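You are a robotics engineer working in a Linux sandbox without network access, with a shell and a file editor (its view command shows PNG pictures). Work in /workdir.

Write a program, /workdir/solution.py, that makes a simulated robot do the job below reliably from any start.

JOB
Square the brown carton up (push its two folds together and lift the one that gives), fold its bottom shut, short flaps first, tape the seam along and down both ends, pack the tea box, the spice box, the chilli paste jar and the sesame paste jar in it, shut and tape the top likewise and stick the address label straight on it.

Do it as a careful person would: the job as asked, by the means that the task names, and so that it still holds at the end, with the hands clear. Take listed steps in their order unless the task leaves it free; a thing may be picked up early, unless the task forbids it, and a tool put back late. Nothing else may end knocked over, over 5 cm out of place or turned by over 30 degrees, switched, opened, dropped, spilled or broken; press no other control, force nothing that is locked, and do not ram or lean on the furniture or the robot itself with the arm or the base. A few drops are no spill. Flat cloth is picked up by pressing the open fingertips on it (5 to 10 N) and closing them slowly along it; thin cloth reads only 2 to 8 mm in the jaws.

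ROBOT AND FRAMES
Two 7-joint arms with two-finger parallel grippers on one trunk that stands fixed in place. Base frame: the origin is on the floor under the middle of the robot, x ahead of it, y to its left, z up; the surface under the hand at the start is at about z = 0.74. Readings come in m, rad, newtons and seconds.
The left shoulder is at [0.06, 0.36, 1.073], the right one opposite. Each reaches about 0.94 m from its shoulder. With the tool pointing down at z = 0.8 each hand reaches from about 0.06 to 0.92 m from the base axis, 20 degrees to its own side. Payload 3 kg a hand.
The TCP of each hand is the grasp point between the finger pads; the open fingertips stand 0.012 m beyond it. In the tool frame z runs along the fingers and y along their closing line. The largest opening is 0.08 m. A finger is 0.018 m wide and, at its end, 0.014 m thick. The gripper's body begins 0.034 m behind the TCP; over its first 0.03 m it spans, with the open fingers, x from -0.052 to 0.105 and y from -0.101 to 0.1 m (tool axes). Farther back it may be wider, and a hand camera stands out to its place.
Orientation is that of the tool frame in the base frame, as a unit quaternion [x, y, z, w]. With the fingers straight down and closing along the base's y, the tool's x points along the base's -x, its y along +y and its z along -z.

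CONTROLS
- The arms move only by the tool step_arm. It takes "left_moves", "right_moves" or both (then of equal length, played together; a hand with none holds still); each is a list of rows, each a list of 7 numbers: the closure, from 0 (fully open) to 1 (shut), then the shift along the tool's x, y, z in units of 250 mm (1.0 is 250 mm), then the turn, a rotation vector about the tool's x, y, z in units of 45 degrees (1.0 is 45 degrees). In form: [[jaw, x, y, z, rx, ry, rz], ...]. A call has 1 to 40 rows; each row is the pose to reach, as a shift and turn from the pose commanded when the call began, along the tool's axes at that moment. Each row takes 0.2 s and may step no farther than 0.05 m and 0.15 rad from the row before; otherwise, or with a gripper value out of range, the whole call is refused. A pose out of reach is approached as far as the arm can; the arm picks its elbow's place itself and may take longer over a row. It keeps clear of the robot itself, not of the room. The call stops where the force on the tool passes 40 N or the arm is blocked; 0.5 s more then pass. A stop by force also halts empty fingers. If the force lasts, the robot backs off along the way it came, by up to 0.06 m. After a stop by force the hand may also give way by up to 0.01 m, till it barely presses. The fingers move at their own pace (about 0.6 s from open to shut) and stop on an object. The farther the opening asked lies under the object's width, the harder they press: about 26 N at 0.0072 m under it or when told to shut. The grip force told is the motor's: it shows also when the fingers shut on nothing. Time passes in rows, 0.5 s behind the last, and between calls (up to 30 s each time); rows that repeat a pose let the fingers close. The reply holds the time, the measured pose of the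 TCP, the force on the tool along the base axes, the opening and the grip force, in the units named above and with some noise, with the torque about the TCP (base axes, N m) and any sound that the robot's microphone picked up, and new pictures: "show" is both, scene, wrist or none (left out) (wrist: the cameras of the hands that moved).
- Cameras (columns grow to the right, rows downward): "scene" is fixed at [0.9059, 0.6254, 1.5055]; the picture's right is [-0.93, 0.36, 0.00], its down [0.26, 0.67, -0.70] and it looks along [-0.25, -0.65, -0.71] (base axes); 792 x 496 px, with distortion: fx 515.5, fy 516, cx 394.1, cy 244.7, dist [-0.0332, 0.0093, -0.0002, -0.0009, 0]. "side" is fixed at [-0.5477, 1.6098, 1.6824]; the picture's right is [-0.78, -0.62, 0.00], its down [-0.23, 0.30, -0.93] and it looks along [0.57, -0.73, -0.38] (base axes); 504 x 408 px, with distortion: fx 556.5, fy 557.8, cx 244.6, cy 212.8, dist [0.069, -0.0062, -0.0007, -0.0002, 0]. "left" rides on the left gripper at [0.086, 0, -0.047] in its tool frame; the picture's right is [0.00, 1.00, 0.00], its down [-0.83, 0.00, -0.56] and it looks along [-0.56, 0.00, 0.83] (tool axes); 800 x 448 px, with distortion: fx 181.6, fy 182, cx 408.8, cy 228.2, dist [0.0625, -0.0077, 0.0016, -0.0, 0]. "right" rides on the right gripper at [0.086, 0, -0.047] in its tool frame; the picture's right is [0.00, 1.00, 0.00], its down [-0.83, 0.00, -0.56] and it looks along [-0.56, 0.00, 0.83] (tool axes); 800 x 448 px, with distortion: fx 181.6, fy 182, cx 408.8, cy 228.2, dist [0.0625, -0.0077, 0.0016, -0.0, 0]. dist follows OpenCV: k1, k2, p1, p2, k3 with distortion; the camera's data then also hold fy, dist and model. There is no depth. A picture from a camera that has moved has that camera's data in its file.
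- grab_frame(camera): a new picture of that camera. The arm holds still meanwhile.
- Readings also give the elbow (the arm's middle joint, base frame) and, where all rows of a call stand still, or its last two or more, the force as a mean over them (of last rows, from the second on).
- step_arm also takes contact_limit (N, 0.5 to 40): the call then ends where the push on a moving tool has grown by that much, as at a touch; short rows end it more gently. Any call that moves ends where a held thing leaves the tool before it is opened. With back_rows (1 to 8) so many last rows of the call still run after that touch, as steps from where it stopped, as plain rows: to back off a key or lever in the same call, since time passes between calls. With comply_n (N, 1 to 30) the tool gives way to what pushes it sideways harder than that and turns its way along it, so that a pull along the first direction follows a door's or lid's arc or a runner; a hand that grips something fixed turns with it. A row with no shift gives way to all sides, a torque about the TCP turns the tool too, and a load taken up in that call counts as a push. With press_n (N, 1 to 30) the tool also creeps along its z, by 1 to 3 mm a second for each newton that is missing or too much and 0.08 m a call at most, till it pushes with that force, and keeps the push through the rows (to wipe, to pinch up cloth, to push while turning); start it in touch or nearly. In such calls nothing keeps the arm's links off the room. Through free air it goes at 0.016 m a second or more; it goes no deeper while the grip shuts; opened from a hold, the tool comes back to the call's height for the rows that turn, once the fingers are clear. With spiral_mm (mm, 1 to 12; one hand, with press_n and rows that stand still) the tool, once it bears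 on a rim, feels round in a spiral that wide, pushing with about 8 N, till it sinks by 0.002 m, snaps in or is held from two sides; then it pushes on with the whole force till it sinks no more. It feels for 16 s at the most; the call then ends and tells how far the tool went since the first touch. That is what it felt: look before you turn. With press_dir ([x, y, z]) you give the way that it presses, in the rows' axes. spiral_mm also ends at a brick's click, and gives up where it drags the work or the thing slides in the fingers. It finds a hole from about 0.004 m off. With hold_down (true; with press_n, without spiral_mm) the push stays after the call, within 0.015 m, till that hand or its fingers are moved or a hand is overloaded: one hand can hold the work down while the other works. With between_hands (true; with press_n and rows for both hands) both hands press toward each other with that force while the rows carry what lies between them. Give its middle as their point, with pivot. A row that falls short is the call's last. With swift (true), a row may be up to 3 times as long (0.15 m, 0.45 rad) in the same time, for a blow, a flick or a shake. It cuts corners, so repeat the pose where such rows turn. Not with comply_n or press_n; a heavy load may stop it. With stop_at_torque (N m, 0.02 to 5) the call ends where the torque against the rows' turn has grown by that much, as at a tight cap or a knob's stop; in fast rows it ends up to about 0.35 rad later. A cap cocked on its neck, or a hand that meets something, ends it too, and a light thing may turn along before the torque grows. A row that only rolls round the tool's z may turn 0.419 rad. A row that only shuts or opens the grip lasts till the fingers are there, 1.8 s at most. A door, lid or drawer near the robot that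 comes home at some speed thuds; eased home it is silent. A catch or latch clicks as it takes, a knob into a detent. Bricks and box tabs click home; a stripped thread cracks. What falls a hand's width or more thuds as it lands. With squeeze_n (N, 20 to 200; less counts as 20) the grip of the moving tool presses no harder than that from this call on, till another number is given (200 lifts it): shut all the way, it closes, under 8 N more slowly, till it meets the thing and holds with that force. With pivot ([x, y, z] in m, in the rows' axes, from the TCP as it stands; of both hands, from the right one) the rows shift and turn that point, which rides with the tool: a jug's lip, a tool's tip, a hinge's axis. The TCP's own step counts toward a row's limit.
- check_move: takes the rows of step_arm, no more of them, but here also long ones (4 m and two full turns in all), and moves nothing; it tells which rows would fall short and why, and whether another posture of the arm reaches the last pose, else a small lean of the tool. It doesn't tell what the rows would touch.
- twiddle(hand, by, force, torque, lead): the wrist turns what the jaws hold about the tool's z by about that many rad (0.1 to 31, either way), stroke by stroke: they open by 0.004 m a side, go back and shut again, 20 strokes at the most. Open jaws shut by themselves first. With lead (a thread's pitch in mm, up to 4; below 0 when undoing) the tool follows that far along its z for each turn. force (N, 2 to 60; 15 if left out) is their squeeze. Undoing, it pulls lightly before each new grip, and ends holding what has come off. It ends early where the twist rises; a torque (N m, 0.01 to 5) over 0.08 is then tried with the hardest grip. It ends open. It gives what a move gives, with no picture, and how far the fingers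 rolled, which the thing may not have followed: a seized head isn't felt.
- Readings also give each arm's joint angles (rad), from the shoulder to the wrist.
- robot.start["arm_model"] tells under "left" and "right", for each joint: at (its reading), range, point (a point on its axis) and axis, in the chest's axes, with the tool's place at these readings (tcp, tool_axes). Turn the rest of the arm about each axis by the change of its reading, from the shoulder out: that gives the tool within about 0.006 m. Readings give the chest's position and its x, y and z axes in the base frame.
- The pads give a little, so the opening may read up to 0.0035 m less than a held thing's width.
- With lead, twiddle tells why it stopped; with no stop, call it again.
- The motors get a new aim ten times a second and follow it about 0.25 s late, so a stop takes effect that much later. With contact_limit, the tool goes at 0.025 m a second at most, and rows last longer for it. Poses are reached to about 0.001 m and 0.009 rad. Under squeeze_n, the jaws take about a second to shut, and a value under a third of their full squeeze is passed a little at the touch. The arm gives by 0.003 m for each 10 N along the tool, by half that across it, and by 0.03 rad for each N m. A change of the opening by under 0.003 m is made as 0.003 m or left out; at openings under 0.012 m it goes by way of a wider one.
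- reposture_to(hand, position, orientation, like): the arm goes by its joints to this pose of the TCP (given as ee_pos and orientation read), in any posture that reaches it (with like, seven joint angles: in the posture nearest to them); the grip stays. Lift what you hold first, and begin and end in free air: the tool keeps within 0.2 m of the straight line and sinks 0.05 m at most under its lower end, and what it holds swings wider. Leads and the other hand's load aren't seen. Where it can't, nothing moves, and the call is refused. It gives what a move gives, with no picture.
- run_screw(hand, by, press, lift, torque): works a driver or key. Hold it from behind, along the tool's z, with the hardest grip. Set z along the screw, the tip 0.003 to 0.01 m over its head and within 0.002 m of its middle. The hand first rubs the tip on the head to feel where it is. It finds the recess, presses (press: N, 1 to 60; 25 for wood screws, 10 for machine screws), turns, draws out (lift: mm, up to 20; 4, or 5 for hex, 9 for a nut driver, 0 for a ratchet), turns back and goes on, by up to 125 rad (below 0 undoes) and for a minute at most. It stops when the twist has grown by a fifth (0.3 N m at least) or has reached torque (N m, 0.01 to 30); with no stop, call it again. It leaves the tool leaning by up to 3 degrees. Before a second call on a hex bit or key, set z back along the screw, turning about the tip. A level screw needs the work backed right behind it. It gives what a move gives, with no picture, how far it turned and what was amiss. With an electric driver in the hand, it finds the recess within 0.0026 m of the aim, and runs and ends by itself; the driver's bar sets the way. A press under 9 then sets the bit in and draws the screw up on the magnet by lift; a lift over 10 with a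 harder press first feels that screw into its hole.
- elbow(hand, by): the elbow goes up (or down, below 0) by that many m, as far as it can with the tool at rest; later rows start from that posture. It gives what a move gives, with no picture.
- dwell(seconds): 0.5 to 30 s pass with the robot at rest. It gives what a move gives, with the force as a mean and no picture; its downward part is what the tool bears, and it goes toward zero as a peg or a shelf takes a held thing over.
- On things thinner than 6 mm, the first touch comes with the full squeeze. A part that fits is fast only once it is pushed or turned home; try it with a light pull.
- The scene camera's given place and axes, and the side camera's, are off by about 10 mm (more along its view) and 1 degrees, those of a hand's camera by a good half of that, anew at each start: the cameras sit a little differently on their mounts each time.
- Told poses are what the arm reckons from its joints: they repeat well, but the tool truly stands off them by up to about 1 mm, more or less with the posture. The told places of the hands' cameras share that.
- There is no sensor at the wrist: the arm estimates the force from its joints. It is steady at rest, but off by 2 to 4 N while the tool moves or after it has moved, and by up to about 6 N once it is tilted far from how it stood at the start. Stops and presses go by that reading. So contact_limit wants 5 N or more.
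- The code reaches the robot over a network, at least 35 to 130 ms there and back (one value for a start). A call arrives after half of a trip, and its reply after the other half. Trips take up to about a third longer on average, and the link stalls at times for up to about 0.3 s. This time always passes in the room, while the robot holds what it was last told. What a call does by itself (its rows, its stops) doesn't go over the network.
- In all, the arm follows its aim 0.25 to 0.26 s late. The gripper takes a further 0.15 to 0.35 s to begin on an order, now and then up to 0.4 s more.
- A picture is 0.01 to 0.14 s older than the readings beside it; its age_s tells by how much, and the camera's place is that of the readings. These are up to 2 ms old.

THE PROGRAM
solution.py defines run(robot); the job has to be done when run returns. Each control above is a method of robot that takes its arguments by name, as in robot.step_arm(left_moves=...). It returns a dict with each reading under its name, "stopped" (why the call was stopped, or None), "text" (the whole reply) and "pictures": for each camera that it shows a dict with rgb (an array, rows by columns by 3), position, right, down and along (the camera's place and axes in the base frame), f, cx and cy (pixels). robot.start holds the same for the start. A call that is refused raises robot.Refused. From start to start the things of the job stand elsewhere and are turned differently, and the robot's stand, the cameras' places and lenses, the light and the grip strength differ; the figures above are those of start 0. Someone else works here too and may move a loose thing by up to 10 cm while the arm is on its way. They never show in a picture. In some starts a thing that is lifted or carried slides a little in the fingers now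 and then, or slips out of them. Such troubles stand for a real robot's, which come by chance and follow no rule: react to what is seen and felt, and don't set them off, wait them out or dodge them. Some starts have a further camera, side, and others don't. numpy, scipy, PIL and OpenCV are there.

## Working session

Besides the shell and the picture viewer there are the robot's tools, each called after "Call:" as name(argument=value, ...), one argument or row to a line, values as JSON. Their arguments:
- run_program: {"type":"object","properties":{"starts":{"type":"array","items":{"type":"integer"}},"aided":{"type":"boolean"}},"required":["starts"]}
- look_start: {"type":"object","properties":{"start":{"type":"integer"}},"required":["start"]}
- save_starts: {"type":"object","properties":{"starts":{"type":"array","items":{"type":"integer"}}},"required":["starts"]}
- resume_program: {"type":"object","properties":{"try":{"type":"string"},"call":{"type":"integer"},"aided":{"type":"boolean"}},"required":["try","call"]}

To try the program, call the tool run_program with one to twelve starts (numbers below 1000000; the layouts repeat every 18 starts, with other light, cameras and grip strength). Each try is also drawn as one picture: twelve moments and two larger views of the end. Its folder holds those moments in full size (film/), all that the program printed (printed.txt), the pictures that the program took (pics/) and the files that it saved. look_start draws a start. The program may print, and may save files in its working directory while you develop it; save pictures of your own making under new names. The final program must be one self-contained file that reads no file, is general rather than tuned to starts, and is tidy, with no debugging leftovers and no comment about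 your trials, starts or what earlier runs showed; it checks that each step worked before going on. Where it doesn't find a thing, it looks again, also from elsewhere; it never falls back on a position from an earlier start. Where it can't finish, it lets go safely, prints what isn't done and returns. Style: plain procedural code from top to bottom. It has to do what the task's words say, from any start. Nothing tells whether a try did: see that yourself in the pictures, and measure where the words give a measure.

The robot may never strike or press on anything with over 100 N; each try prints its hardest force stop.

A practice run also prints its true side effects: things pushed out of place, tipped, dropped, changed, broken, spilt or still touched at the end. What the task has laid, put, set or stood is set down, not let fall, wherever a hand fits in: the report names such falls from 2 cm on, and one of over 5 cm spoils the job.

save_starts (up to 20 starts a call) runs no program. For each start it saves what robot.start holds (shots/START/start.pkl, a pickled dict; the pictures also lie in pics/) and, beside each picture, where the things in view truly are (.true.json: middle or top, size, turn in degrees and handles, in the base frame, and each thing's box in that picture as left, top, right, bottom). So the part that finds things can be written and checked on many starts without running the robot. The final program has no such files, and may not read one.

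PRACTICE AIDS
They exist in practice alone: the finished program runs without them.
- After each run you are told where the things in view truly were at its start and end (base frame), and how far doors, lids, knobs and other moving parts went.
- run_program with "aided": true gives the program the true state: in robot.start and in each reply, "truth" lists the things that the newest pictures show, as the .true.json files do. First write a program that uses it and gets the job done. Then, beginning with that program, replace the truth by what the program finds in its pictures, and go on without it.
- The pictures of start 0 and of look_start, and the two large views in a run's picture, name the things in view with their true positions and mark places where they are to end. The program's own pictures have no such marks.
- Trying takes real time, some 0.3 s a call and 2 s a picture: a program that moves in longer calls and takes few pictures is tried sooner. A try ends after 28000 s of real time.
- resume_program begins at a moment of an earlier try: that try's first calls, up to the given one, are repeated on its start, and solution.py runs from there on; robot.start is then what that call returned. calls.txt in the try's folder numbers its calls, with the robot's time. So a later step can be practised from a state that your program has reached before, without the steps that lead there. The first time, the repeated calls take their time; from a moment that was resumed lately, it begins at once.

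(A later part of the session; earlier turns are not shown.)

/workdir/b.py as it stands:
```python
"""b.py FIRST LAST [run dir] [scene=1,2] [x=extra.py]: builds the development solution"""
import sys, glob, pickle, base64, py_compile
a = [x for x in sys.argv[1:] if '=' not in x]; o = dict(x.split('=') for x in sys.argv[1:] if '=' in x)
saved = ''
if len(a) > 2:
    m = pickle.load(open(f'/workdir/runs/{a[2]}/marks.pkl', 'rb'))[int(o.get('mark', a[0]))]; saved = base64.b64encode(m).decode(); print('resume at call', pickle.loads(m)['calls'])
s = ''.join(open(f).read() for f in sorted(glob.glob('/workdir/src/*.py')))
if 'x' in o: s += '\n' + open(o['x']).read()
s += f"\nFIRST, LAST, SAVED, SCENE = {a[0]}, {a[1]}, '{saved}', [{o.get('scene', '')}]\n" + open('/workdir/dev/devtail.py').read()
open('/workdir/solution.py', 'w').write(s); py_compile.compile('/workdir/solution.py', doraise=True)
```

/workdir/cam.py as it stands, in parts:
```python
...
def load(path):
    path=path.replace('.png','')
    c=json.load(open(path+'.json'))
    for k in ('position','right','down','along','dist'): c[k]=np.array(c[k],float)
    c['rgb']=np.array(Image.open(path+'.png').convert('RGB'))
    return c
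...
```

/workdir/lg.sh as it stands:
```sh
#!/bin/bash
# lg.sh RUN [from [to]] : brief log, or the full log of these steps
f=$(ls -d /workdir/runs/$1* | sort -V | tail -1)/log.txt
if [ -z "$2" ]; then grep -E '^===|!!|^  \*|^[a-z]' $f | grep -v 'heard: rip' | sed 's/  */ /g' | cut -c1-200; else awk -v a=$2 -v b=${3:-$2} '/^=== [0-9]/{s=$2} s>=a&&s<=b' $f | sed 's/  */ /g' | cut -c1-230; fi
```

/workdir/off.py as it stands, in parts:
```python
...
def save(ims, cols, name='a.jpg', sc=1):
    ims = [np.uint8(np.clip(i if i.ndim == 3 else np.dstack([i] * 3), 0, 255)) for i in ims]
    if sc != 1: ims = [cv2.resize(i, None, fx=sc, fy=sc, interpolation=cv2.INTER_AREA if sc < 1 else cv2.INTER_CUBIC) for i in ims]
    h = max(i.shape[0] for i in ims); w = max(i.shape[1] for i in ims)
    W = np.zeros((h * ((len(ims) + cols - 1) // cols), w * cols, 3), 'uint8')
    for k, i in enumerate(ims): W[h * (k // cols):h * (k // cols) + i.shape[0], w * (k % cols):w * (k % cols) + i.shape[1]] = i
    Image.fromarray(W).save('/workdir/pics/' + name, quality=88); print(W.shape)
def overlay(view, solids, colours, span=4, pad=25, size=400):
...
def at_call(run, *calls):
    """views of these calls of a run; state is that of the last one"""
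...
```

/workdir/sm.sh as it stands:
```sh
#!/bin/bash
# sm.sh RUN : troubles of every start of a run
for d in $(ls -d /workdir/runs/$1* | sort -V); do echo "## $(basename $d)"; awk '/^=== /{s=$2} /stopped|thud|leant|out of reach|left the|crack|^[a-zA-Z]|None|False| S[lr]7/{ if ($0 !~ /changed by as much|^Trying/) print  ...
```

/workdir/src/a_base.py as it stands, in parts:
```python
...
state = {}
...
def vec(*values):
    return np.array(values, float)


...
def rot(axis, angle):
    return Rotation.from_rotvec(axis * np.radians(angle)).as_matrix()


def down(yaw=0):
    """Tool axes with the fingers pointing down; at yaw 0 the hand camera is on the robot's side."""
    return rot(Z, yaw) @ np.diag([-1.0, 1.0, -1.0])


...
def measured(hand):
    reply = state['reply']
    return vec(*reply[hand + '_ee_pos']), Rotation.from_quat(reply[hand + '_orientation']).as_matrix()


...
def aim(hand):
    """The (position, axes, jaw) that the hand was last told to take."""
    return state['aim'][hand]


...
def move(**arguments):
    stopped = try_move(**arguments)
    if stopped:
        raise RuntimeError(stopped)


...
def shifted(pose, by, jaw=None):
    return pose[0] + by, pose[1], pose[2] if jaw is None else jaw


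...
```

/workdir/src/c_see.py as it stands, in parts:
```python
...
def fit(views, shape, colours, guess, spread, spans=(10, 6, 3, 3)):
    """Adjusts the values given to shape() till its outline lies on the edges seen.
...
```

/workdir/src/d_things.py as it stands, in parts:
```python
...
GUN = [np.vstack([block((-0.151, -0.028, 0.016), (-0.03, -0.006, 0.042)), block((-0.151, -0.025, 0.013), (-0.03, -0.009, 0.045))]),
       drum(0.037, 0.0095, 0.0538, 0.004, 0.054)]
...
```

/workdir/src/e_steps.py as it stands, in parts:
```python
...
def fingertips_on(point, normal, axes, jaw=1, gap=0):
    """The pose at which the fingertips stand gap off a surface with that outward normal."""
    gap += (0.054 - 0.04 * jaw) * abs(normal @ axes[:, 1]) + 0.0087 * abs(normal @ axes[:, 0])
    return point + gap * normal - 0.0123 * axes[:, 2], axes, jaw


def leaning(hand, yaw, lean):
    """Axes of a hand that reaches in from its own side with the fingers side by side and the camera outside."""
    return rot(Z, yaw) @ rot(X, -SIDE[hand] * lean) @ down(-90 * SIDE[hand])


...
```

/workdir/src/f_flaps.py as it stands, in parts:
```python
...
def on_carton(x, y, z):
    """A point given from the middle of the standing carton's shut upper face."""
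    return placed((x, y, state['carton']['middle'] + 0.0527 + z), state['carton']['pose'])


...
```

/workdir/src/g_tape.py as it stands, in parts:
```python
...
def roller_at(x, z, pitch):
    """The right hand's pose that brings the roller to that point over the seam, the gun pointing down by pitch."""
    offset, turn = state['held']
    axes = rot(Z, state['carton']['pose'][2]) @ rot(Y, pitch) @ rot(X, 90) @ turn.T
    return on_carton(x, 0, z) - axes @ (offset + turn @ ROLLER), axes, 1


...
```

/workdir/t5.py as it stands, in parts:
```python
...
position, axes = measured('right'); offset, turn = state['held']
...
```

Call:
run_program(
  starts=[24,26,27,29,34,35],
  aided=true,
)

```text
start 24: the program ran to its end; ended at 387 s after 144 calls; force stops 0; side effects: order left is still touched; picture: runs/049_start24/film.png
truly, at the start (base frame, m): brown carton middle [0.577, 0.01, 0.742], turned -83.0 degrees; tea box middle [0.406, 0.295, 0.777], turned -156.0 degrees; brown carton inside top [0.532, 0.004, 0.818], turned -83.0 degrees; spice box middle [0.574, 0.203, 0.775], turned -110.0 degrees; chilli paste jar middle [0.409, 0.186, 0.777], turned 53.0 degrees; sesame paste jar middle [0.662, 0.21, 0.773], turned -99.0 degrees; address label middle [0.771, -0.308, 0.815], turned -88.0 degrees; brown carton back top flap middle [0.684, -0.128, 0.751], turned to 0.0 degrees (shut 90.0, open 0.0); brown carton back wall middle [0.596, -0.139, 0.751], turned to 178.0 degrees (shut 90.0, open 0.0); label feeder middle [0.797, -0.307, 0.777], turned -88.0 degrees; brown carton back bottom flap middle [0.507, -0.15, 0.751], turned to 0.0 degrees (shut 90.0, open 0.0); brown carton front top flap middle [0.665, 0.021, 0.742],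 turned to 0.0 degrees (shut 90.0, open 0.0); red tape gun middle [0.612, -0.458, 0.769], turned 3.0 degrees; brown carton left top flap middle [0.657, 0.051, 0.748], turned to 0.0 degrees (shut 90.0, open 0.0); carton leaflet middle [0.877, 0.043, 0.873], turned -93.0 degrees; brown carton left wall middle [0.573, 0.04, 0.748], turned to 2.0 degrees (shut 90.0, open 0.0)
truly, at the end (base frame, m): brown carton middle [0.239, -0.056, 0.815], turned 3.0 degrees; tea box middle [0.578, 0.75, 0.777], turned 78.0 degrees; brown carton inside top [0.206, 0.02, 0.845], turned 3.0 degrees; spice box middle [0.581, 0.639, 0.775], turned -90.0 degrees; chilli paste jar middle [0.48, 0.735, 0.777], turned 51.0 degrees; sesame paste jar middle [0.481, 0.632, 0.773], turned -97.0 degrees; address label middle [0.771, -0.308, 0.815], turned -88.0 degrees; red tape gun middle [0.622, -0.457, 0.769], turned 4.0 degrees; label feeder middle [0.797, -0.307, 0.777], turned -88.0 degrees
truly, parts that move: brown carton back top flap turns from 90 (shut) to 0 (open) degrees: 0 at the start, -0.6 to 0.9 on the way, 0.4 at the end; brown carton back wall turns from 90 (shut) to 0 (open) degrees: 178 at the start, 45 to 178 on the way, 92.6 at the end; brown carton back bottom flap turns from 90 (shut) to 0 (open) degrees: 0 at the start, 0 to 90.3 on the way, 89.3 at the end; brown carton front top flap turns from 90 (shut) to 0 (open) degrees: 0 at the start, 0 to 2.6 on the way, 1.1 at the end; brown carton left top flap turns from 90 (shut) to 0 (open) degrees: 0 at the start, 0 to 0 on the way, -0 at the end; brown carton left wall turns from 90 (shut) to 0 (open) degrees: 2 at the start, 2 to 135 on the way, 88.3 at the end; brown carton left bottom flap turns from 90 (shut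) to 0 (open) degrees: 0 at the start, 0 to 115.2 on the way, 89.7 at the end; brown carton front bottom flap turns from 90 (shut) to 0 (open) degrees: 0 at the start, 0 to 90.4 on the way, 89.7 at the end

start 26: the program ran to its end; ended at 260 s after 45 calls; force stops 0; side effects: none; picture: runs/049_start26/film.png
truly, at the start (base frame, m): brown carton middle [0.624, -0.103, 0.742], turned -83.0 degrees; tea box middle [0.631, 0.087, 0.777], turned 116.0 degrees; brown carton inside top [0.579, -0.108, 0.818], turned -83.0 degrees; spice box middle [0.519, 0.193, 0.775], turned 60.0 degrees; chilli paste jar middle [0.805, 0.118, 0.777], turned 128.0 degrees; sesame paste jar middle [0.616, 0.181, 0.773], turned 35.0 degrees; address label middle [0.891, -0.436, 0.815], turned -74.0 degrees; brown carton back bottom flap middle [0.553, -0.262, 0.751], turned to 0.0 degrees (shut 90.0, open 0.0); brown carton right bottom flap middle [0.56, -0.292, 0.744], turned to -0.0 degrees (shut 90.0, open 0.0); brown carton back wall middle [0.641, -0.252, 0.751], turned to 178.0 degrees (shut 90.0, open 0.0); brown carton front bottom flap middle [0.535, -0.113, 0.742], turned to 0.0 degrees (shut 90.0, open 0.0); brown carton left bottom flap middle [0.536, -0.083, 0.748], turned to 0.0 degrees (shut 90.0, open 0.0); brown carton left wall middle [0.62, -0.073, 0.748], turned to 2.0 degrees (shut 90.0, open 0.0); brown carton back top flap middle [0.729, -0.242, 0.751], turned to 0.0 degrees (shut 90.0, open 0.0); brown carton front top flap middle [0.712, -0.093, 0.742], turned to 0.0 degrees (shut 90.0, open 0.0); brown carton left top flap middle [0.705, -0.063, 0.748], turned to 0.0 degrees (shut 90.0, open 0.0)
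truly, at the end (base frame, m): brown carton middle [0.624, -0.103, 0.742], turned -83.0 degrees; tea box middle [0.631, 0.087, 0.777], turned 116.0 degrees; brown carton inside top [0.579, -0.108, 0.818], turned -83.0 degrees; spice box middle [0.519, 0.193, 0.775], turned 60.0 degrees; chilli paste jar middle [0.805, 0.118, 0.777], turned 128.0 degrees; sesame paste jar middle [0.616, 0.181, 0.773], turned 35.0 degrees; address label middle [0.891, -0.436, 0.815], turned -74.0 degrees; brown carton right bottom flap middle [0.56, -0.292, 0.744], turned to -0.0 degrees (shut 90.0, open 0.0); brown carton back bottom flap middle [0.553, -0.262, 0.751], turned to 0.0 degrees (shut 90.0, open 0.0); brown carton right wall middle [0.644, -0.282, 0.744], turned to 2.0 degrees (shut 90.0, open 0.0); brown carton back wall middle [0.641, -0.252, 0.751], turned to 178.0 degrees (shut 90.0, open 0.0); red tape gun middle [0.678, -0.526, 0.769], turned -5.0 degrees; brown carton right top flap middle [0.729, -0.272, 0.744], turned to -0.0 degrees (shut 90.0, open 0.0); brown carton back top flap middle [0.729, -0.242, 0.751], turned to 0.0 degrees (shut 90.0, open 0.0); brown carton front bottom flap middle [0.535, -0.113, 0.742], turned to 0.0 degrees (shut 90.0, open 0.0); brown carton left bottom flap middle [0.536, -0.083, 0.748], turned to 0.0 degrees (shut 90.0, open 0.0)
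truly, parts that move: brown carton back bottom flap turns from 90 (shut) to 0 (open) degrees: 0 at the start, 0 to 0 on the way, 0 at the end; brown carton right bottom flap turns from 90 (shut) to 0 (open) degrees: -0 at the start, -0 to -0 on the way, -0 at the end; brown carton back wall turns from 90 (shut) to 0 (open) degrees: 178 at the start, 178 to 178 on the way, 178 at the end; brown carton front bottom flap turns from 90 (shut) to 0 (open) degrees: 0 at the start, 0 to 0 on the way, 0 at the end; brown carton left bottom flap turns from 90 (shut) to 0 (open) degrees: 0 at the start, 0 to 0 on the way, 0 at the end; brown carton left wall turns from 90 (shut) to 0 (open) degrees: 2 at the start, 2 to 2 on the way, 2 at the end; brown carton back top flap turns from 90 (shut) to 0 (open) degrees: 0 at the start, 0 to 0 on the way, 0 at the end; brown carton front top flap turns from 90 (shut) to 0 (open) degrees: 0 at the start, 0 to 0 on the way, 0 at the end

start 27: the program ran to its end; ended at 390 s after 147 calls; force stops 0; side effects: none; picture: runs/049_start27/film.png
truly, at the start (base frame, m): brown carton middle [0.627, 0.03, 0.742], turned -71.0 degrees; tea box middle [0.671, 0.327, 0.777], turned -81.0 degrees; brown carton inside top [0.585, 0.015, 0.818], turned -71.0 degrees; spice box middle [0.637, 0.213, 0.775], turned 142.0 degrees; chilli paste jar middle [0.866, 0.182, 0.777], turned -15.0 degrees; sesame paste jar middle [0.759, 0.247, 0.773], turned 84.0 degrees; address label middle [0.916, -0.255, 0.815], turned -91.0 degrees; brown carton back bottom flap middle [0.592, -0.141, 0.751], turned to 0.0 degrees (shut 90.0, open 0.0); brown carton back wall middle [0.676, -0.112, 0.751], turned to 178.0 degrees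 (shut 90.0, open 0.0); brown carton front bottom flap middle [0.543, 0.001, 0.742], turned to 0.0 degrees (shut 90.0, open 0.0); brown carton left bottom flap middle [0.537, 0.03, 0.748], turned to 0.0 degrees (shut 90.0, open 0.0); red tape gun middle [0.709, -0.31, 0.769], turned 17.0 degrees; brown carton left wall middle [0.617, 0.058, 0.748], turned to 2.0 degrees (shut 90.0, open 0.0); brown carton back top flap middle [0.76, -0.083, 0.751], turned to 0.0 degrees (shut 90.0, open 0.0); brown carton front top flap middle [0.711, 0.059, 0.742], turned to 0.0 degrees (shut 90.0, open 0.0); brown carton left top flap middle [0.698, 0.086, 0.748], turned to 0.0 degrees (shut 90.0, open 0.0)
truly, at the end (base frame, m): brown carton middle [0.341, 0.53, 0.126], turned 149.0 degrees; tea box middle [0.667, 0.809, 0.777], turned -90.0 degrees; brown carton inside top [0.302, 0.464, 0.171], turned 149.0 degrees; spice box middle [0.567, 0.811, 0.775], turned 90.0 degrees; chilli paste jar middle [0.666, 0.703, 0.777], turned -46.0 degrees; sesame paste jar middle [0.565, 0.704, 0.773], turned 85.0 degrees; address label middle [0.916, -0.255, 0.815], turned -91.0 degrees; red tape gun middle [0.719, -0.307, 0.769], turned 18.0 degrees
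truly, parts that move: brown carton back bottom flap turns from 90 (shut) to 0 (open) degrees: 0 at the start, 0 to 90.3 on the way, 90.3 at the end; brown carton back wall turns from 90 (shut) to 0 (open) degrees: 178 at the start, 45 to 178 on the way, 92.3 at the end; brown carton front bottom flap turns from 90 (shut) to 0 (open) degrees: 0 at the start, 0 to 90.3 on the way, 90.3 at the end; brown carton left bottom flap turns from 90 (shut) to 0 (open) degrees: 0 at the start, 0 to 110.8 on the way, 90 at the end; brown carton left wall turns from 90 (shut) to 0 (open) degrees: 2 at the start, 2 to 135 on the way, 87.7 at the end; brown carton back top flap turns from 90 (shut) to 0 (open) degrees: 0 at the start, 0 to 0.6 on the way, 0.3 at the end; brown carton front top flap turns from 90 (shut) to 0 (open) degrees: 0 at the start, 0 to 3.1 on the way, 1.9 at the end; brown carton left top flap turns from 90 (shut) to 0 (open) degrees: 0 at the start, 0 to 0 on the way, 0 at the end

start 29: the program ran to its end; ended at 703 s after 275 calls; force stops 3, the hardest at 49 N; side effects: none; picture: runs/049_start29/film.png
truly, at the start (base frame, m): brown carton middle [0.666, -0.014, 0.742], turned -87.0 degrees; tea box middle [0.789, 0.19, 0.777], turned 177.0 degrees; brown carton inside top [0.621, -0.016, 0.818], turned -87.0 degrees; spice box middle [0.596, 0.204, 0.775], turned 147.0 degrees; chilli paste jar middle [0.699, 0.211, 0.777], turned 19.0 degrees; sesame paste jar middle [0.877, 0.136, 0.773], turned 173.0 degrees; address label middle [0.923, -0.302, 0.815], turned -88.0 degrees; brown carton back bottom flap middle [0.584, -0.168, 0.751], turned to 0.0 degrees (shut 90.0, open 0.0); brown carton back wall middle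 [0.673, -0.164, 0.751], turned to 178.0 degrees (shut 90.0, open 0.0); brown carton back top flap middle [0.762, -0.159, 0.751], turned to 0.0 degrees (shut 90.0, open 0.0); brown carton front bottom flap middle [0.577, -0.018, 0.742], turned to 0.0 degrees (shut 90.0, open 0.0); brown carton left bottom flap middle [0.58, 0.012, 0.748], turned to 0.0 degrees (shut 90.0, open 0.0); brown carton left wall middle [0.664, 0.016, 0.748], turned to 2.0 degrees (shut 90.0, open 0.0); brown carton front top flap middle [0.755, -0.01, 0.742], turned to 0.0 degrees (shut 90.0, open 0.0); brown carton left top flap middle [0.749, 0.02, 0.748], turned to 0.0 degrees (shut 90.0, open 0.0); label feeder middle [0.949, -0.301, 0.777], turned -88.0 degrees
truly, at the end (base frame, m): brown carton middle [0.677, 0.031, 0.792], turned 178.0 degrees; tea box middle [0.64, 0.137, 0.785], turned 85.0 degrees; spice box middle [0.723, 0.137, 0.793], turned 88.0 degrees; chilli paste jar middle [0.719, 0.066, 0.784], turned 3.0 degrees; sesame paste jar middle [0.633, 0.067, 0.78], turned 22.0 degrees; address label middle [0.923, -0.302, 0.815], turned -88.0 degrees; brown carton back top flap middle [0.689, 0.196, 0.88], turned to -17.2 degrees (shut 90.0, open 0.0); brown carton right top flap middle [0.614, 0.108, 0.839], turned to 89.9 degrees (shut 90.0, open 0.0); brown carton back wall middle [0.689, 0.185, 0.792], turned to 87.6 degrees (shut 90.0, open 0.0); brown carton right wall middle [0.576, 0.111, 0.792], turned to 92.4 degrees (shut 90.0, open 0.0); brown carton left top flap middle [0.765, 0.106, 0.868], turned to 40.6 degrees (shut 90.0, open 0.0); brown carton front top flap middle [0.677, 0.034, 0.881], turned to 4.3 degrees (shut 90.0, open 0.0); brown carton back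 bottom flap middle [0.687, 0.146, 0.742], turned to 90.0 degrees (shut 90.0, open 0.0)
truly, parts that move: brown carton back bottom flap turns from 90 (shut) to 0 (open) degrees: 0 at the start, 0 to 90.3 on the way, 90 at the end; brown carton back wall turns from 90 (shut) to 0 (open) degrees: 178 at the start, 45 to 178 on the way, 87.6 at the end; brown carton back top flap turns from 90 (shut) to 0 (open) degrees: 0 at the start, -101 to 1.1 on the way, -17.2 at the end; brown carton front bottom flap turns from 90 (shut) to 0 (open) degrees: 0 at the start, 0 to 90.4 on the way, 90 at the end; brown carton left bottom flap turns from 90 (shut) to 0 (open) degrees: 0 at the start, 0 to 109.5 on the way, 89.7 at the end; brown carton left wall turns from 90 (shut) to 0 (open) degrees: 2 at the start, 2 to 135 on the way, 92.4 at the end; brown carton front top flap turns from 90 (shut) to 0 (open) degrees: 0 at the start, -100.5 to 20.7 on the way, 4.3 at the end; brown carton left top flap turns from 90 (shut) to 0 (open) degrees: 0 at the start, -101.7 to 87.5 on the way, 40.6 at the end

start 34: the program ran to its end; ended at 390 s after 153 calls; force stops 0; side effects: order is still touched; order back is still touched; order back bottom is still touched; order front bottom is still touched; picture: runs/049_start34/film.png
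truly, at the start (base frame, m): brown carton middle [0.588, -0.111, 0.742], turned -84.0 degrees; tea box middle [0.584, 0.057, 0.777], turned 99.0 degrees; brown carton inside top [0.544, -0.116, 0.819], turned -84.0 degrees; spice box middle [0.471, 0.188, 0.775], turned 24.0 degrees; chilli paste jar middle [0.676, 0.174, 0.777], turned 82.0 degrees; sesame paste jar middle [0.791, 0.091, 0.773], turned 139.0 degrees; address label middle [0.878, -0.414, 0.815], turned -122.0 degrees; brown carton back bottom flap middle [0.515, -0.27, 0.751], turned to 0.0 degrees (shut 90.0, open 0.0); brown carton back wall middle [0.603, -0.261, 0.751], turned to 178.0 degrees (shut 90.0, open 0.0); brown carton front bottom flap middle [0.5, -0.12, 0.742], turned to 0.0 degrees (shut 90.0, open 0.0); brown carton left bottom flap middle [0.501, -0.09, 0.748], turned to 0.0 degrees (shut 90.0, open 0.0); brown carton left wall middle [0.585, -0.081, 0.748], turned to 2.0 degrees (shut 90.0, open 0.0); brown carton back top flap middle [0.692, -0.252, 0.751], turned to 0.0 degrees (shut 90.0, open 0.0); brown carton front top flap middle [0.677, -0.103, 0.742], turned to 0.0 degrees (shut 90.0, open 0.0); red tape gun middle [0.633, -0.437, 0.769], turned 22.0 degrees; brown carton left top flap middle [0.67, -0.073, 0.748], turned to 0.0 degrees (shut 90.0, open 0.0)
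truly, at the end (base frame, m): brown carton middle [0.266, -0.037, 0.784], turned 0.0 degrees; tea box middle [0.579, 0.686, 0.777], turned 90.0 degrees; brown carton inside top [0.232, 0.039, 0.812], turned 0.0 degrees; spice box middle [0.48, 0.686, 0.775], turned 90.0 degrees; chilli paste jar middle [0.579, 0.58, 0.777], turned 82.0 degrees; sesame paste jar middle [0.48, 0.578, 0.773], turned 139.0 degrees; address label middle [0.878, -0.414, 0.815], turned -122.0 degrees; red tape gun middle [0.642, -0.433, 0.769], turned 22.0 degrees
truly, parts that move: brown carton back bottom flap turns from 90 (shut) to 0 (open) degrees: 0 at the start, 0 to 90.3 on the way, 50.8 at the end; brown carton back wall turns from 90 (shut) to 0 (open) degrees: 178 at the start, 45 to 178 on the way, 90.1 at the end; brown carton front bottom flap turns from 90 (shut) to 0 (open) degrees: 0 at the start, 0 to 90.3 on the way, 50.8 at the end; brown carton left bottom flap turns from 90 (shut) to 0 (open) degrees: 0 at the start, 0 to 109.3 on the way, 87 at the end; brown carton left wall turns from 90 (shut) to 0 (open) degrees: 2 at the start, 2 to 135 on the way, 87.4 at the end; brown carton back top flap turns from 90 (shut) to 0 (open) degrees: 0 at the start, -0.1 to 0.8 on the way, 0.8 at the end; brown carton front top flap turns from 90 (shut) to 0 (open) degrees: 0 at the start, 0 to 2.6 on the way, 0.9 at the end; brown carton left top flap turns from 90 (shut) to 0 (open) degrees: 0 at the start, 0 to 0 on the way, 0 at the end

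start 35: the program ran to its end; ended at 489 s after 188 calls; force stops 0; side effects: none; picture: runs/049_start35/film.png
truly, at the start (base frame, m): brown carton middle [0.711, 0.014, 0.742], turned -113.0 degrees; tea box middle [0.743, 0.357, 0.777], turned -82.0 degrees; brown carton inside top [0.67, 0.032, 0.818], turned -113.0 degrees; spice box middle [0.54, 0.298, 0.775], turned 98.0 degrees; chilli paste jar middle [0.704, 0.253, 0.777], turned 12.0 degrees; sesame paste jar middle [0.866, 0.17, 0.773], turned 90.0 degrees; address label middle [0.9, -0.26, 0.815], turned -90.0 degrees; brown carton back wall middle [0.652, -0.124, 0.751], turned to 178.0 degrees (shut 90.0, open 0.0); brown carton back top flap middle [0.734, -0.159, 0.751], turned to 0.0 degrees (shut 90.0, open 0.0); brown carton back bottom flap middle [0.57, -0.089, 0.751], turned to 0.0 degrees (shut 90.0, open 0.0); brown carton right bottom flap middle [0.562, -0.118, 0.744], turned to -0.0 degrees (shut 90.0, open 0.0); brown carton front top flap middle [0.793, -0.021, 0.742], turned to 0.0 degrees (shut 90.0, open 0.0); brown carton left wall middle [0.723, 0.042, 0.748], turned to 2.0 degrees (shut 90.0, open 0.0); red tape gun middle [0.729, -0.398, 0.769], turned 5.0 degrees; brown carton left top flap middle [0.801, 0.008, 0.748], turned to 0.0 degrees (shut 90.0, open 0.0); brown carton front bottom flap middle [0.629, 0.049, 0.742], turned to 0.0 degrees (shut 90.0, open 0.0)
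truly, at the end (base frame, m): brown carton middle [0.45, 0.125, 0.052], turned -99.0 degrees; tea box middle [0.571, 0.681, 0.777], turned -90.0 degrees; brown carton inside top [0.375, 0.138, 0.008], turned -99.0 degrees; spice box middle [0.67, 0.786, 0.775], turned 90.0 degrees; chilli paste jar middle [0.671, 0.68, 0.777], turned 17.0 degrees; sesame paste jar middle [0.573, 0.785, 0.773], turned 56.0 degrees; address label middle [0.9, -0.26, 0.815], turned -90.0 degrees; red tape gun middle [0.747, -0.394, 0.769], turned 6.0 degrees
truly, parts that move: brown carton back wall turns from 90 (shut) to 0 (open) degrees: 178 at the start, 45 to 178 on the way, 92.5 at the end; brown carton back top flap turns from 90 (shut) to 0 (open) degrees: 0 at the start, 0 to 1.6 on the way, 0.8 at the end; brown carton back bottom flap turns from 90 (shut) to 0 (open) degrees: 0 at the start, 0 to 90.3 on the way, 90.3 at the end; brown carton right bottom flap turns from 90 (shut) to 0 (open) degrees: -0 at the start, -0 to 110.3 on the way, 90 at the end; brown carton front top flap turns from 90 (shut) to 0 (open) degrees: 0 at the start, 0 to 3.1 on the way, 2 at the end; brown carton left wall turns from 90 (shut) to 0 (open) degrees: 2 at the start, 2 to 135 on the way, 87.5 at the end; brown carton left top flap turns from 90 (shut) to 0 (open) degrees: 0 at the start, 0 to 0 on the way, 0 at the end; brown carton front bottom flap turns from 90 (shut) to 0 (open) degrees: 0 at the start, 0 to 90.3 on the way, 90.3 at the end
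```

```bash
cd /workdir && ./sm.sh 049 190 14
```

```text
## 049_start24
1: [14] l:581,736,892 e1,-0,78 F0,0,0 w18 !!heard: thud; stopped in row 1 (left hand): the held thing left the tool; the commanded pose is now the measured one 
8: gun in hand [ 0.3 -1.4 4.5] 0.66
8: * carton False 565,33 y0.7 sk2.4 88/88/77/80 (32 3) true 206,21,845 y4 t 87 b:90/89/./90 t:1/0/./0
8: * carton False 565,33 y0.7 sk2.4 88/88/77/80 (27 4) true 206,21,845 y4 t 87 b:90/89/./90 t:./././0
8: * carton False 565,33 y0.7 sk2.4 88/88/77/80 (3 -0) true 206,21,845 y4 t 87 b:90/././90 t:./././0
8: failed look_for:677 < look_at_carton:931 < check_flaps:939 < tape_seam:1303 RuntimeError: the carton is not to be seen as it should be
8: * carton False 565,33 y0.7 sk2.4 88/88/77/80 (29 10) true 206,21,845 y4 t 87 b:90/89/./90 t:1/0/./0
8: * carton False 565,33 y0.7 sk2.4 88/88/77/80 (24 4) true 206,21,845 y4 t 87 b:90/89/./90 t:./././0
8: * carton False 565,33 y0.7 sk2.4 88/88/77/80 (13 -1) true 206,21,845 y4 t 87 b:90/././90 t:./././0
8: * carton False 565,33 y0.7 sk2.4 88/88/77/80 (28 -9) true 206,21,845 y4 t 87 b:90/89/./90 t:1/0/./0
8: * carton False 565,33 y0.7 sk2.4 88/88/77/80 (28 7) true 206,20,845 y4 t 87 b:90/89/./90 t:./././0
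8: * carton False 565,33 y0.7 sk2.4 88/88/77/80 (5 0) true 206,20,845 y4 t 87 b:90/././90 t:./././0
8: Could not tape the bottom: the carton is not to be seen as it should be. 
## 049_start26
0: * good sesame paste jar None (53 30) true 616,181,773 y35 t0 
0: * good sesame paste jar None (66 7) true 616,181,773 y35 t0 
0: failed survey:702 < go:1537 RuntimeError: not found: sesame paste jar
0: * good sesame paste jar None (53 25) true 616,181,773 y35 t0 
0: * good sesame paste jar None (67 7) true 616,181,773 y35 t0 
0: failed survey:702 < go:1537 RuntimeError: not found: sesame paste jar
0: * good sesame paste jar None (53 25) true 616,181,773 y35 t0 
0: * good sesame paste jar None (68 6) true 616,181,773 y35 t0 
0: failed survey:702 < go:1537 RuntimeError: not found: sesame paste jar
0: Could not find the things: not found: sesame paste jar. 
## 049_start27
1: [30] l:866,181,799 F1,-2,0 w72 Sl704 
1: [31] l:866,181,799 F1,-2,-0 w53 Sl704 
8: gun in hand [1. 1.7 6.5] 0.64
8: [105] l:606,110,933 F-0,-4,-2 w60 !!heard: snap, thud 
8: * carton False 604,27 y-1.8 sk2.6 88/88/81/80 (6 -0) true 302,464,171 y149 t C341,530,126 y149 t90 I302,464,171
8: * carton False 604,27 y-1.8 sk2.6 88/88/81/80 (5 -0) true 302,464,171 y149 t C341,530,126 y149 t90 I302,464,171
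8: * carton False 604,27 y-1.8 sk2.6 88/88/81/80 (17 -0) true 302,464,171 y149 t C341,530,126 y149 t90 I302,464,171
8: failed look_for:677 < look_at_carton:931 < check_flaps:939 < tape_seam:1303 RuntimeError: the carton is not to be seen as it should be
8: * carton False 604,27 y-1.8 sk2.6 88/88/81/80 (7 -0) true 302,464,171 y149 t C341,530,126 y149 t90 I302,464,171
8: * carton False 604,27 y-1.8 sk2.6 88/88/81/80 (14 -1) true 302,464,171 y149 t C341,530,126 y149 t90 I302,464,171
8: * carton False 604,27 y-1.8 sk2.6 88/88/81/80 (3 0) true 302,464,171 y149 t C341,530,126 y149 t90 I302,464,171
8: * carton False 604,27 y-1.8 sk2.6 88/88/81/80 (6 0) true 302,464,171 y149 t C341,530,126 y149 t90 I302,464,171
8: * carton False 604,27 y-1.8 sk2.6 88/88/81/80 (4 -0) true 302,464,171 y149 t C341,530,126 y149 t90 I302,464,171
8: * carton False 604,27 y-1.8 sk2.6 88/88/81/80 (15 0) true 302,464,171 y149 t C341,530,126 y149 t90 I302,464,171
## 049_start29
1: [20] l:876,137,790 F2,-1,-0 w70 Sl708 
1: [21] l:876,137,790 F2,-0,-0 w52 Sl708 
1: [22] l:876,137,890 F1,-0,-2 w52 Sl706 
8: gun in hand [-1. -0.5 -0.5] 0.69
8: tape333437777777777111117777777777
14: * good sesame paste jar None (12 67) true 631,795,773 y112 t0 
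14: * good spice box None (63 15) true 715,639,775 y90 t0 
14: * good spice box None (30 0) true 715,639,775 y90 t0 
14: * good spice box None (30 0) true 715,639,775 y90 t0 
14: * good spice box None (63 19) true 715,639,775 y90 t0 
14: * good spice box None (30 0) true 715,639,775 y90 t0 
14: * good spice box None (30 0) true 715,639,775 y90 t0 
14: * good spice box None (63 17) true 715,639,775 y90 t0 
14: * good spice box None (30 0) true 715,639,775 y90 t0 
## 049_start34
1: [32] l:676,172,898 F-2,-0,-2 w43 !!stopped in row 5 (left hand): the held thing left the tool; the commanded pose is now the measured one 
8: gun in hand [-1.3 0.2 6. ] 0.68
8: [111] l:564,106,933 F6,2,4 w60 !!heard: rip, thud 
8: * carton False 566,25 y0.9 sk2.7 88/88/79/80 (14 1) true 232,39,812 y0 t 90 b:./././87 t:./1/./0
8: * carton False 566,25 y0.9 sk2.7 88/88/79/80 (17 2) true 232,39,812 y0 t 90 b:./51/./87 t:./././0
8: * carton False 566,25 y0.9 sk2.7 88/88/79/80 (16 0) true 232,39,812 y0 t 90 b:./././87 t:./././0
8: failed look_for:677 < look_at_carton:931 < check_flaps:939 < tape_seam:1303 RuntimeError: the carton is not to be seen as it should be
8: * carton False 566,25 y0.9 sk2.7 88/88/79/80 (11 0) true 232,39,812 y0 t 90 b:./51/./87 t:./1/./0
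8: * carton False 566,25 y0.9 sk2.7 88/88/79/80 (15 1) true 232,39,812 y0 t 90 b:./51/./87 t:./././0
8: * carton False 566,25 y0.9 sk2.7 88/88/79/80 (21 -1) true 232,39,812 y0 t 90 b:./././87 t:./././0
8: * carton False 566,25 y0.9 sk2.7 88/88/79/80 (11 -1) true 232,39,812 y0 t 90 b:./51/./87 t:./1/./0
8: * carton False 566,25 y0.9 sk2.7 88/88/79/80 (16 1) true 232,40,812 y0 t 90 b:./51/./87 t:./././0
8: * carton False 566,25 y0.9 sk2.7 88/88/79/80 (16 1) true 232,39,812 y0 t 90 b:./././87 t:./././0
8: Could not tape the bottom: the carton is not to be seen as it should be. 
## 049_start35
1: [20] l:866,172,789 F0,0,-1 w69 Sl704 
1: [21] l:866,172,790 F1,0,-1 w52 Sl704 
8: gun in hand [1.3 0. 4.7] 0.65
8: tape000008887888777700007777777777
8: failed tape_seam:1305 < go:1537 RuntimeError: the tape has gaps
8: gun in hand [0. 1.1 6.3] 0.65
8: [153] l:612,114,933 F-0,-0,-1 w60 !!heard: snap, thud, thud, thud 
8: * carton False 612,31 y-0.5 sk2.3 88/88/82/83 (14 -0) true 609,30,911 y0 t C450,125,52 y-99 t90
8: * carton False 612,31 y-0.5 sk2.3 88/88/82/83 (11 -0) true 375,138,8 y-99 t C450,125,52 y-99 t90 I375,138,8
8: * carton False 612,31 y-0.5 sk2.3 88/88/82/83 (0 0) true 375,138,8 y-99 t C450,125,52 y-99 t90 I375,138,8
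8: failed look_for:677 < look_at_carton:931 < check_flaps:939 < tape_seam:1303 RuntimeError: the carton is not to be seen as it should be
8: * carton False 612,31 y-0.5 sk2.3 88/88/82/83 (4 -0) true 375,138,8 y-99 t C450,125,52 y-99 t90
8: * carton False 612,31 y-0.5 sk2.3 88/88/82/83 (11 -0) true 375,138,8 y-99 t C450,125,52 y-99 t90 I375,138,8
8: * carton False 612,31 y-0.5 sk2.3 88/88/82/83 (0 0) true 375,138,8 y-99 t C450,125,52 y-99 t90 I375,138,8
```

```bash
cd /workdir && for s in 27 34 24; do ./lg.sh 049_start$s 8 | sed 's/ |C.*//; s/ q-\?[0-9][^ ]* el[^ ]*//g' | sed -n '4,30p' | grep -v "^\[[0-9]*\] l:[^r]*$" | cut -c1-170 | head -19; echo; done
```

```text
[91] r:643,-349,910 F1,2,1 w80
 * gun 709,-310 17.7 (87 88) true 709,-310,769 y17 t0 
[92] r:666,-342,820 F-0,1,1 w48 
[93] r:666,-341,768 F0,1,2 w48 
[94] r:666,-341,769 F0,1,2 w22 !!rol265,-334,-151 T0.36 
[95] r:666,-342,920 F-0,1,-2 w22 !!rol265,-335,0 T0.33 
[96] l:631,226,1178 F-1,-2,0 w80 r:680,23,1204 F-1,1,-3 w22 !!rol60,2,91 T0.19 
gun in hand [1. 1.7 6.5] 0.64
[99] l:532,29,1005 F1,-1,0 w52 r:772,19,1152 e-1,0,2 F-1,2,-3 w22 !!rol134,1,42 T0.05 
[100] l:534,29,931 e-0,-0,6 F0,-1,15 w50 r:784,18,1052 F-1,2,-1 w22 !!rol130,-0,-54 T-0.02 
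[101] l:534,28,931 e-0,-0,5 F-0,-1,16 w50 r:766,18,1053 e1,-2,2 F5,3,-2 w22 !!rol116,-1,-55 T-0.75 
[102] l:534,28,931 e-0,-0,5 F-0,-1,16 w50 r:762,18,1053 e1,-2,2 F4,2,-2 w23 !!rol112,-1,-54 T-0.73 
[103] l:534,28,931 e-0,-1,5 F-0,-1,16 w50 r:759,18,1053 e1,-2,2 F5,2,-2 w23 !!rol109,-1,-54 T-0.67 
[104] l:534,28,931 e0,-1,5 F0,-2,15 w50 r:692,19,1122 e2,-3,6 F5,3,5 w30 !!heard: rip, rip; rol46,-1,13 T-1.26 
[105] l:606,110,933 F-0,-4,-2 w60 !!heard: snap, thud 
[107] r:468,28,1120 F1,3,-4 w22 !!rol-104,-0,10 T0.26 
[108] r:338,31,1042 e-0,-2,1 F-0,2,-2 w22 !!rol-121,-1,-6 T0.44 
[109] r:345,32,1043 F-2,2,-2 w22 !!rol-113,-1,-3 T0.43 
[110] r:351,31,1043 F-1,2,-4 w22 !!rol-107,-1,-3 T0.30 

[99] r:569,-480,909 F-0,1,-2 w80
 * gun 633,-437 22.5 (88 88) true 633,-437,769 y22 t0 
[100] r:593,-473,820 F0,-0,0 w48 
[101] r:593,-473,768 F-0,0,-0 w48 
[102] r:593,-472,769 F-1,0,-0 w22 !!rol210,-460,-152 T-0.10 
[103] r:593,-471,919 F-1,0,-6 w22 !!rol211,-459,-1 T0.37 
[104] l:583,225,1178 F4,0,2 w80 r:645,28,1198 e2,2,-4 F-2,1,-5 w22 !!rol63,2,86 T0.09 
gun in hand [-1.3 0.2 6. ] 0.68
[107] l:494,23,1006 F-2,-1,0 w52 r:737,29,1148 e2,1,-4 F-2,2,-5 w22 !!rol137,0,36 T0.08 
[108] l:496,22,931 e1,-2,6 F-1,-0,13 w50 r:748,28,1049 e2,0,-3 F-1,4,-4 w22 !!rol132,-1,-58 T0.11 
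[109] l:496,22,931 e1,-2,6 F-1,-0,13 w50 r:730,28,1049 e4,-0,-3 F3,2,-4 w22 !!rol118,-1,-59 T-0.37 
[110] l:496,22,931 e1,-2,6 F-1,-0,13 w50 r:656,28,1116 e4,1,-2 F8,2,-4 w31 !!heard: rip, rip; rol46,-0,6 T-0.76 
[111] l:564,106,933 F6,2,4 w60 !!heard: rip, thud 
[113] r:431,25,1118 e2,2,-3 F0,2,-4 w22 !!rol-102,0,6 T0.14 
[114] r:300,23,1038 e2,2,-3 F1,2,-4 w22 !!rol-119,0,-10 T0.49 
[115] r:307,23,1040 e2,2,-3 F-2,2,-5 w22 !!rol-112,0,-8 T0.41 
[116] r:315,24,1040 e2,2,-3 F-2,1,-4 w22 !!rol-103,1,-8 T0.34 
[117] r:324,24,1040 e2,2,-3 F-1,1,-6 w22 !!rol-95,1,-7 T0.30 
[118] r:334,23,989 e2,2,-3 F-1,3,-4 w22 !!rol-84,0,-58 T0.51 

[90] r:540,-481,911 e2,-0,1 F-2,3,1 w79
 * gun 613,-458 3.7 (88 84) true 612,-458,769 y3 t0 
[91] r:564,-478,819 F1,-1,-1 w48 
[92] r:564,-478,769 F-1,0,2 w48 
[93] r:564,-478,769 F-2,1,2 w22 !!rol186,-536,-150 T0.04 
[94] r:563,-478,918 F-1,0,-5 w22 !!rol185,-536,-2 T0.16 
[95] l:582,232,1179 e-1,-2,0 F1,-1,2 w80 r:641,35,1201 e-1,1,-2 F-2,2,-5 w22 !!rol60,0,88 T0.07 
gun in hand [ 0.3 -1.4 4.5] 0.66
[98] l:494,32,1005 F-2,1,1 w52 r:732,38,1148 e-2,1,-1 F-2,0,-5 w22 !!rol134,1,39 T-0.17 
[99] l:495,32,931 e1,-1,5 F-4,-0,18 w50 r:744,37,1049 e-1,0,-2 F-2,1,-4 w22 !!rol130,-0,-57 T0.04 
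[100] l:495,32,931 e1,-1,5 F-4,-0,18 w50 r:727,36,1050 e2,-1,-1 F3,2,-6 w22 !!rol118,-1,-58 T-0.77 
[101] l:495,32,931 e1,-1,5 F-4,-1,17 w50 r:654,35,1118 e3,-0,3 F6,3,5 w29 !!heard: rip, rip; rol51,1,9 T-2.05 
[102] l:564,116,933 F0,-1,2 w59 r:650,37,1113 e-0,1,-2 F-4,1,-6 w22 !!heard: snap; rol34,0,7 T-0.29 
[104] r:429,34,1116 e-0,1,-3 F-0,1,-5 w22 !!rol-103,0,7 T0.29 
[105] r:299,32,1038 e0,1,-3 F-3,2,-4 w22 !!rol-121,-1,-9 T0.25 
[106] r:306,33,1039 e-0,1,-3 F-3,1,-5 w22 !!rol-113,1,-7 T0.31 
[107] r:313,32,1040 e-0,1,-2 F-4,2,-5 w22 !!rol-106,0,-7 T0.27 
[108] r:319,32,1040 e-0,1,-2 F-3,0,-6 w22 !!rol-100,-0,-7 T0.20 
[109] r:329,34,999 e1,2,8 F-5,3,31 w22 !!rol-98,-5,-55 T2.25 
```

```bash
cd /workdir && cat > t2.py <<'E'
exec(open('/workdir/off.py').read())
ims=[]
for run,ns in (('049_start27',(97,98)),('049_start34',(105,106)),('048_start18',(99,100))):
    views = at_call(run, *ns); position, axes = measured('right'); offset, turn = state['held']
    held = lambda v: (vec(v[0], 0, v[1]) + rot(Y, v[2]) @ offset, rot(Y, v[2]) @ turn)
    shape = lambda v: [position + (held(v)[0] + part @ held(v)[1].T) @ axes.T for part in GUN]
    values, share = fit(views, shape, 'reddish yellowish', np.zeros(3), (0.005, 0.005, 5), (14, 8, 4, 3)); print(values, share, state['reply']['right_finger_force'])
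    ims += [overlay(v, shape(values), 'reddish yellowish', 3, size=400) for v in views]
save([ims[i] for i in (0,2,4,1,3,5)],3)
E
python3 t2.py; ./lg.sh 049_start27 8 | sed 's/ |C.*//; s/ q-\?[0-9][^ ]* el[^ ]*//g' | sed -n '32,44p'
```

```text
[0.001  0.0017 6.4569] 0.6385542168674698 25.0
[-0.0013  0.0002  6.0386] 0.6831275720164609 21.2
[-0.0008  0.0014  0.3719] 0.6175298804780877 31.8
(800, 690, 3)
[117] r:479,-124,1168 e-0,-2,1 F-1,2,-2 w22 !!rol4,-153,100 T0.42 
[118] r:666,-342,822 F-0,2,1 w22 !!rol265,-335,-98 T-0.18 
[119] r:666,-341,783 F-0,1,-1 w22 !!rol265,-334,-138 T-0.01 
[120] r:666,-341,773 F-0,1,-0 w22 !!rol265,-334,-148 T-0.10 
[121] r:666,-342,822 F-0,1,-0 w48 
[122] r:641,-319,910 F-1,3,0 w80 
[123] r:642,-349,910 F0,2,0 w80 
[124] r:642,-349,910 F1,2,1 w80
 * gun 719,-307 18.0 (88 88) true 719,-307,769 y18 t0 
[125] r:641,-349,1039 F-1,1,0 w80 
[126] l:584,176,1116 F-0,-2,-1 w80 r:584,-122,1115 F-0,1,1 w80
[127] reposture_to l:585,176,1116 F2,-3,0 w80 
 * carton False 604,27 y-1.8 sk2.6 88/88/81/80 (6 -0) true 302,464,171 y149 t C341,530,126 y149 t90 I302,464,171
```

View /workdir/pics/a.jpg

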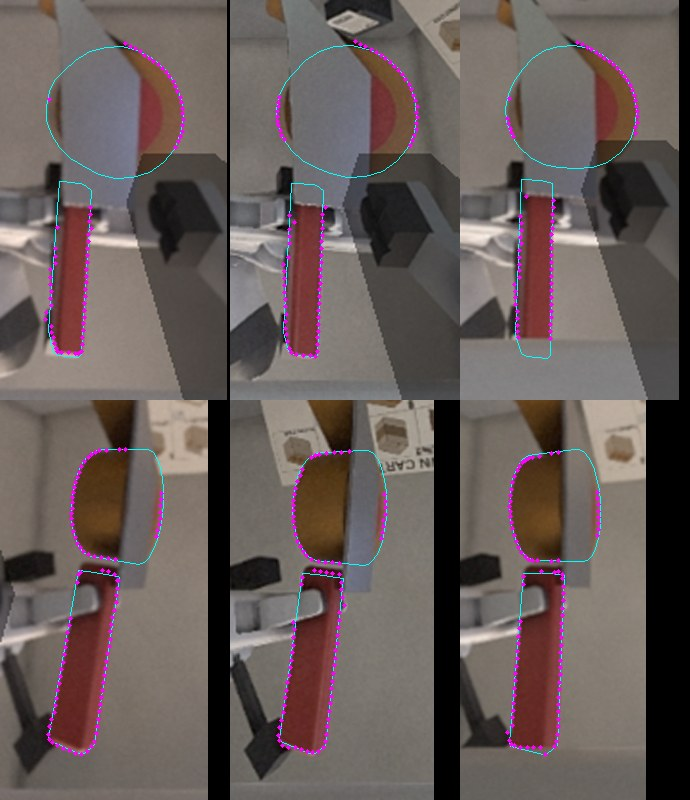

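```bash
cd /workdir && python3 - <<'E'
import pickle,glob
for d in sorted(glob.glob('runs/04[189]_*')):
    R=pickle.load(open(d+'/replies.pkl','rb')); print(d[5:], max(r['right_finger_force'] for r,_ in R.values()), end='; ')
E
cat > x1.py <<'E'
def roll_tape():
    yaw = state['carton']['pose'][2]
    def wedged(x, z, pitch, w):
        p, a, j = roller_at(x, z, pitch)
        return p - off, rot(rot(Z, yaw) @ Y, w) @ a, j
    def tell(w):
        r = state['reply']; p, a = measured('right')
        print('w', w, 'open %.1f' % (1000 * r['right_width']), 'T %.2f' % r['right_torque'][1], 'Fx %.1f' % r['right_wrist_force'][0], 'ang %.2f' % Rotation.from_matrix(a @ aim('right')[1].T).as_rotvec(degrees=True)[1], 'e', np.round(1000 * (p - aim('right')[0]), 1), r['right_finger_force'], 'rip' * r['text'].count('rip'))
    on_seam = fingertips_on(on_carton(-0.07, 0, -0.006), Z, rot(Z, yaw) @ rot(Y, -3) @ down(), 0.35)
    move(left=shifted(on_seam, Z * 0.08), right=roller_at(0.135, 0.04, 90))
    move(left=on_seam, right=roller_at(0.126, -0.05, 90), speed=0.06, hold=4)
    off = measured('right')[0] - aim('right')[0]; tell('free')
    for w in (-2, -1, 0, 1, 2, 3, 5, 8, 11, 14, 17, 20, 23, 22, 21, 18, 14, 8, 3, 0, -2):
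        move(right=wedged(0.1205, -0.05, 90, w), turn=0.15, speed=0.02, hold=4); tell(w)
    move(left=shifted(on_seam, Z * 0.08), right=roller_at(0.125, -0.05, 90), speed=0.05)
    move(left=(on_carton(0.02, 0.2, 0.16), leaning('left', 0, 40), 0), show='both')
    raise SystemError
E
python3 b.py 8 8 049_start34 x=x1.py
```

```text
041_start19 39.3; 048_start18 32.4; 048_start19 39.2; 048_start22 37.3; 048_start23 30.6; 048_start27 0.2; 048_start29 35.6; 049_start24 34.0; 049_start26 0.2; 049_start27 25.1; 049_start29 34.9; 049_start34 21.2; 049_start35 23.2; resume at call 96
```

Call:
resume_program(
  try="049_start34",
  call=96,
  aided=true,
)

```text
start 34: the program ran to its end; ended at 388 s after 71 calls; force stops 1, the hardest at 40 N; side effects: order gun is still touched; picture: runs/050_start34/film.png
truly, at the start (base frame, m): brown carton middle [0.588, -0.111, 0.742], turned -84.0 degrees; tea box middle [0.584, 0.057, 0.777], turned 99.0 degrees; brown carton inside top [0.544, -0.116, 0.819], turned -84.0 degrees; spice box middle [0.471, 0.188, 0.775], turned 24.0 degrees; chilli paste jar middle [0.676, 0.174, 0.777], turned 82.0 degrees; sesame paste jar middle [0.791, 0.091, 0.773], turned 139.0 degrees; address label middle [0.878, -0.414, 0.815], turned -122.0 degrees; brown carton back bottom flap middle [0.515, -0.27, 0.751], turned to 0.0 degrees (shut 90.0, open 0.0); brown carton back wall middle [0.603, -0.261, 0.751], turned to 178.0 degrees (shut 90.0, open 0.0); brown carton front bottom flap middle [0.5, -0.12, 0.742], turned to 0.0 degrees (shut 90.0, open 0.0); brown carton left bottom flap middle [0.501, -0.09, 0.748], turned to 0.0 degrees (shut 90.0, open 0.0); brown carton left wall middle [0.585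, -0.081, 0.748], turned to 2.0 degrees (shut 90.0, open 0.0); brown carton back top flap middle [0.692, -0.252, 0.751], turned to 0.0 degrees (shut 90.0, open 0.0); brown carton front top flap middle [0.677, -0.103, 0.742], turned to 0.0 degrees (shut 90.0, open 0.0); red tape gun middle [0.633, -0.437, 0.769], turned 22.0 degrees; brown carton left top flap middle [0.67, -0.073, 0.748], turned to 0.0 degrees (shut 90.0, open 0.0)
truly, at the end (base frame, m): brown carton middle [0.564, -0.051, 0.866], turned 2.0 degrees; tea box middle [0.579, 0.686, 0.777], turned 90.0 degrees; brown carton inside top [0.562, 0.026, 0.911], turned 2.0 degrees; spice box middle [0.48, 0.686, 0.775], turned 90.0 degrees; chilli paste jar middle [0.579, 0.58, 0.777], turned 82.0 degrees; sesame paste jar middle [0.48, 0.578, 0.773], turned 139.0 degrees; address label middle [0.878, -0.414, 0.815], turned -122.0 degrees; red tape gun middle [0.742, 0.027, 1.001], turned -89.0 degrees; brown carton right bottom flap middle [0.633, 0.029, 0.914], turned to 88.7 degrees (shut 90.0, open 0.0); brown carton right wall middle [0.671, 0.029, 0.866], turned to 87.6 degrees (shut 90.0, open 0.0); brown carton back bottom flap middle [0.566, 0.072, 0.94], turned to 52.8 degrees (shut 90.0, open 0.0); brown carton front bottom flap middle [0.563, -0.021, 0.94], turned to 52.8 degrees (shut 90.0, open 0.0); brown carton back wall middle [0.565, 0.103, 0.866], turned to 92.4 degrees (shut 90.0, open 0.0); brown carton left bottom flap middle [0.496, 0.022, 0.914], turned to 88.7 degrees (shut 90.0, open 0.0); brown carton right top flap middle [0.671, 0.029, 0.782], turned to -0.0 degrees (shut 90.0, open 0.0); brown carton left wall middle [0.458, 0.023, 0.866], turned to 87.6 degrees (shut 90.0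, open 0.0)
truly, parts that move: brown carton back bottom flap turns from 90 (shut) to 0 (open) degrees: 0 at the start, 0 to 90.3 on the way, 52.8 at the end; brown carton back wall turns from 90 (shut) to 0 (open) degrees: 178 at the start, 45 to 178 on the way, 92.4 at the end; brown carton front bottom flap turns from 90 (shut) to 0 (open) degrees: 0 at the start, 0 to 90.3 on the way, 52.8 at the end; brown carton left bottom flap turns from 90 (shut) to 0 (open) degrees: 0 at the start, 0 to 109.3 on the way, 88.7 at the end; brown carton left wall turns from 90 (shut) to 0 (open) degrees: 2 at the start, 2 to 135 on the way, 87.6 at the end; brown carton back top flap turns from 90 (shut) to 0 (open) degrees: 0 at the start, -0.1 to 1.2 on the way, 1.2 at the end; brown carton front top flap turns from 90 (shut) to 0 (open) degrees: 0 at the start, 0 to 2.6 on the way, 1.6 at the end; brown carton left top flap turns from 90 (shut) to 0 (open) degrees: 0 at the start, 0 to 0 on the way, 0 at the end
```

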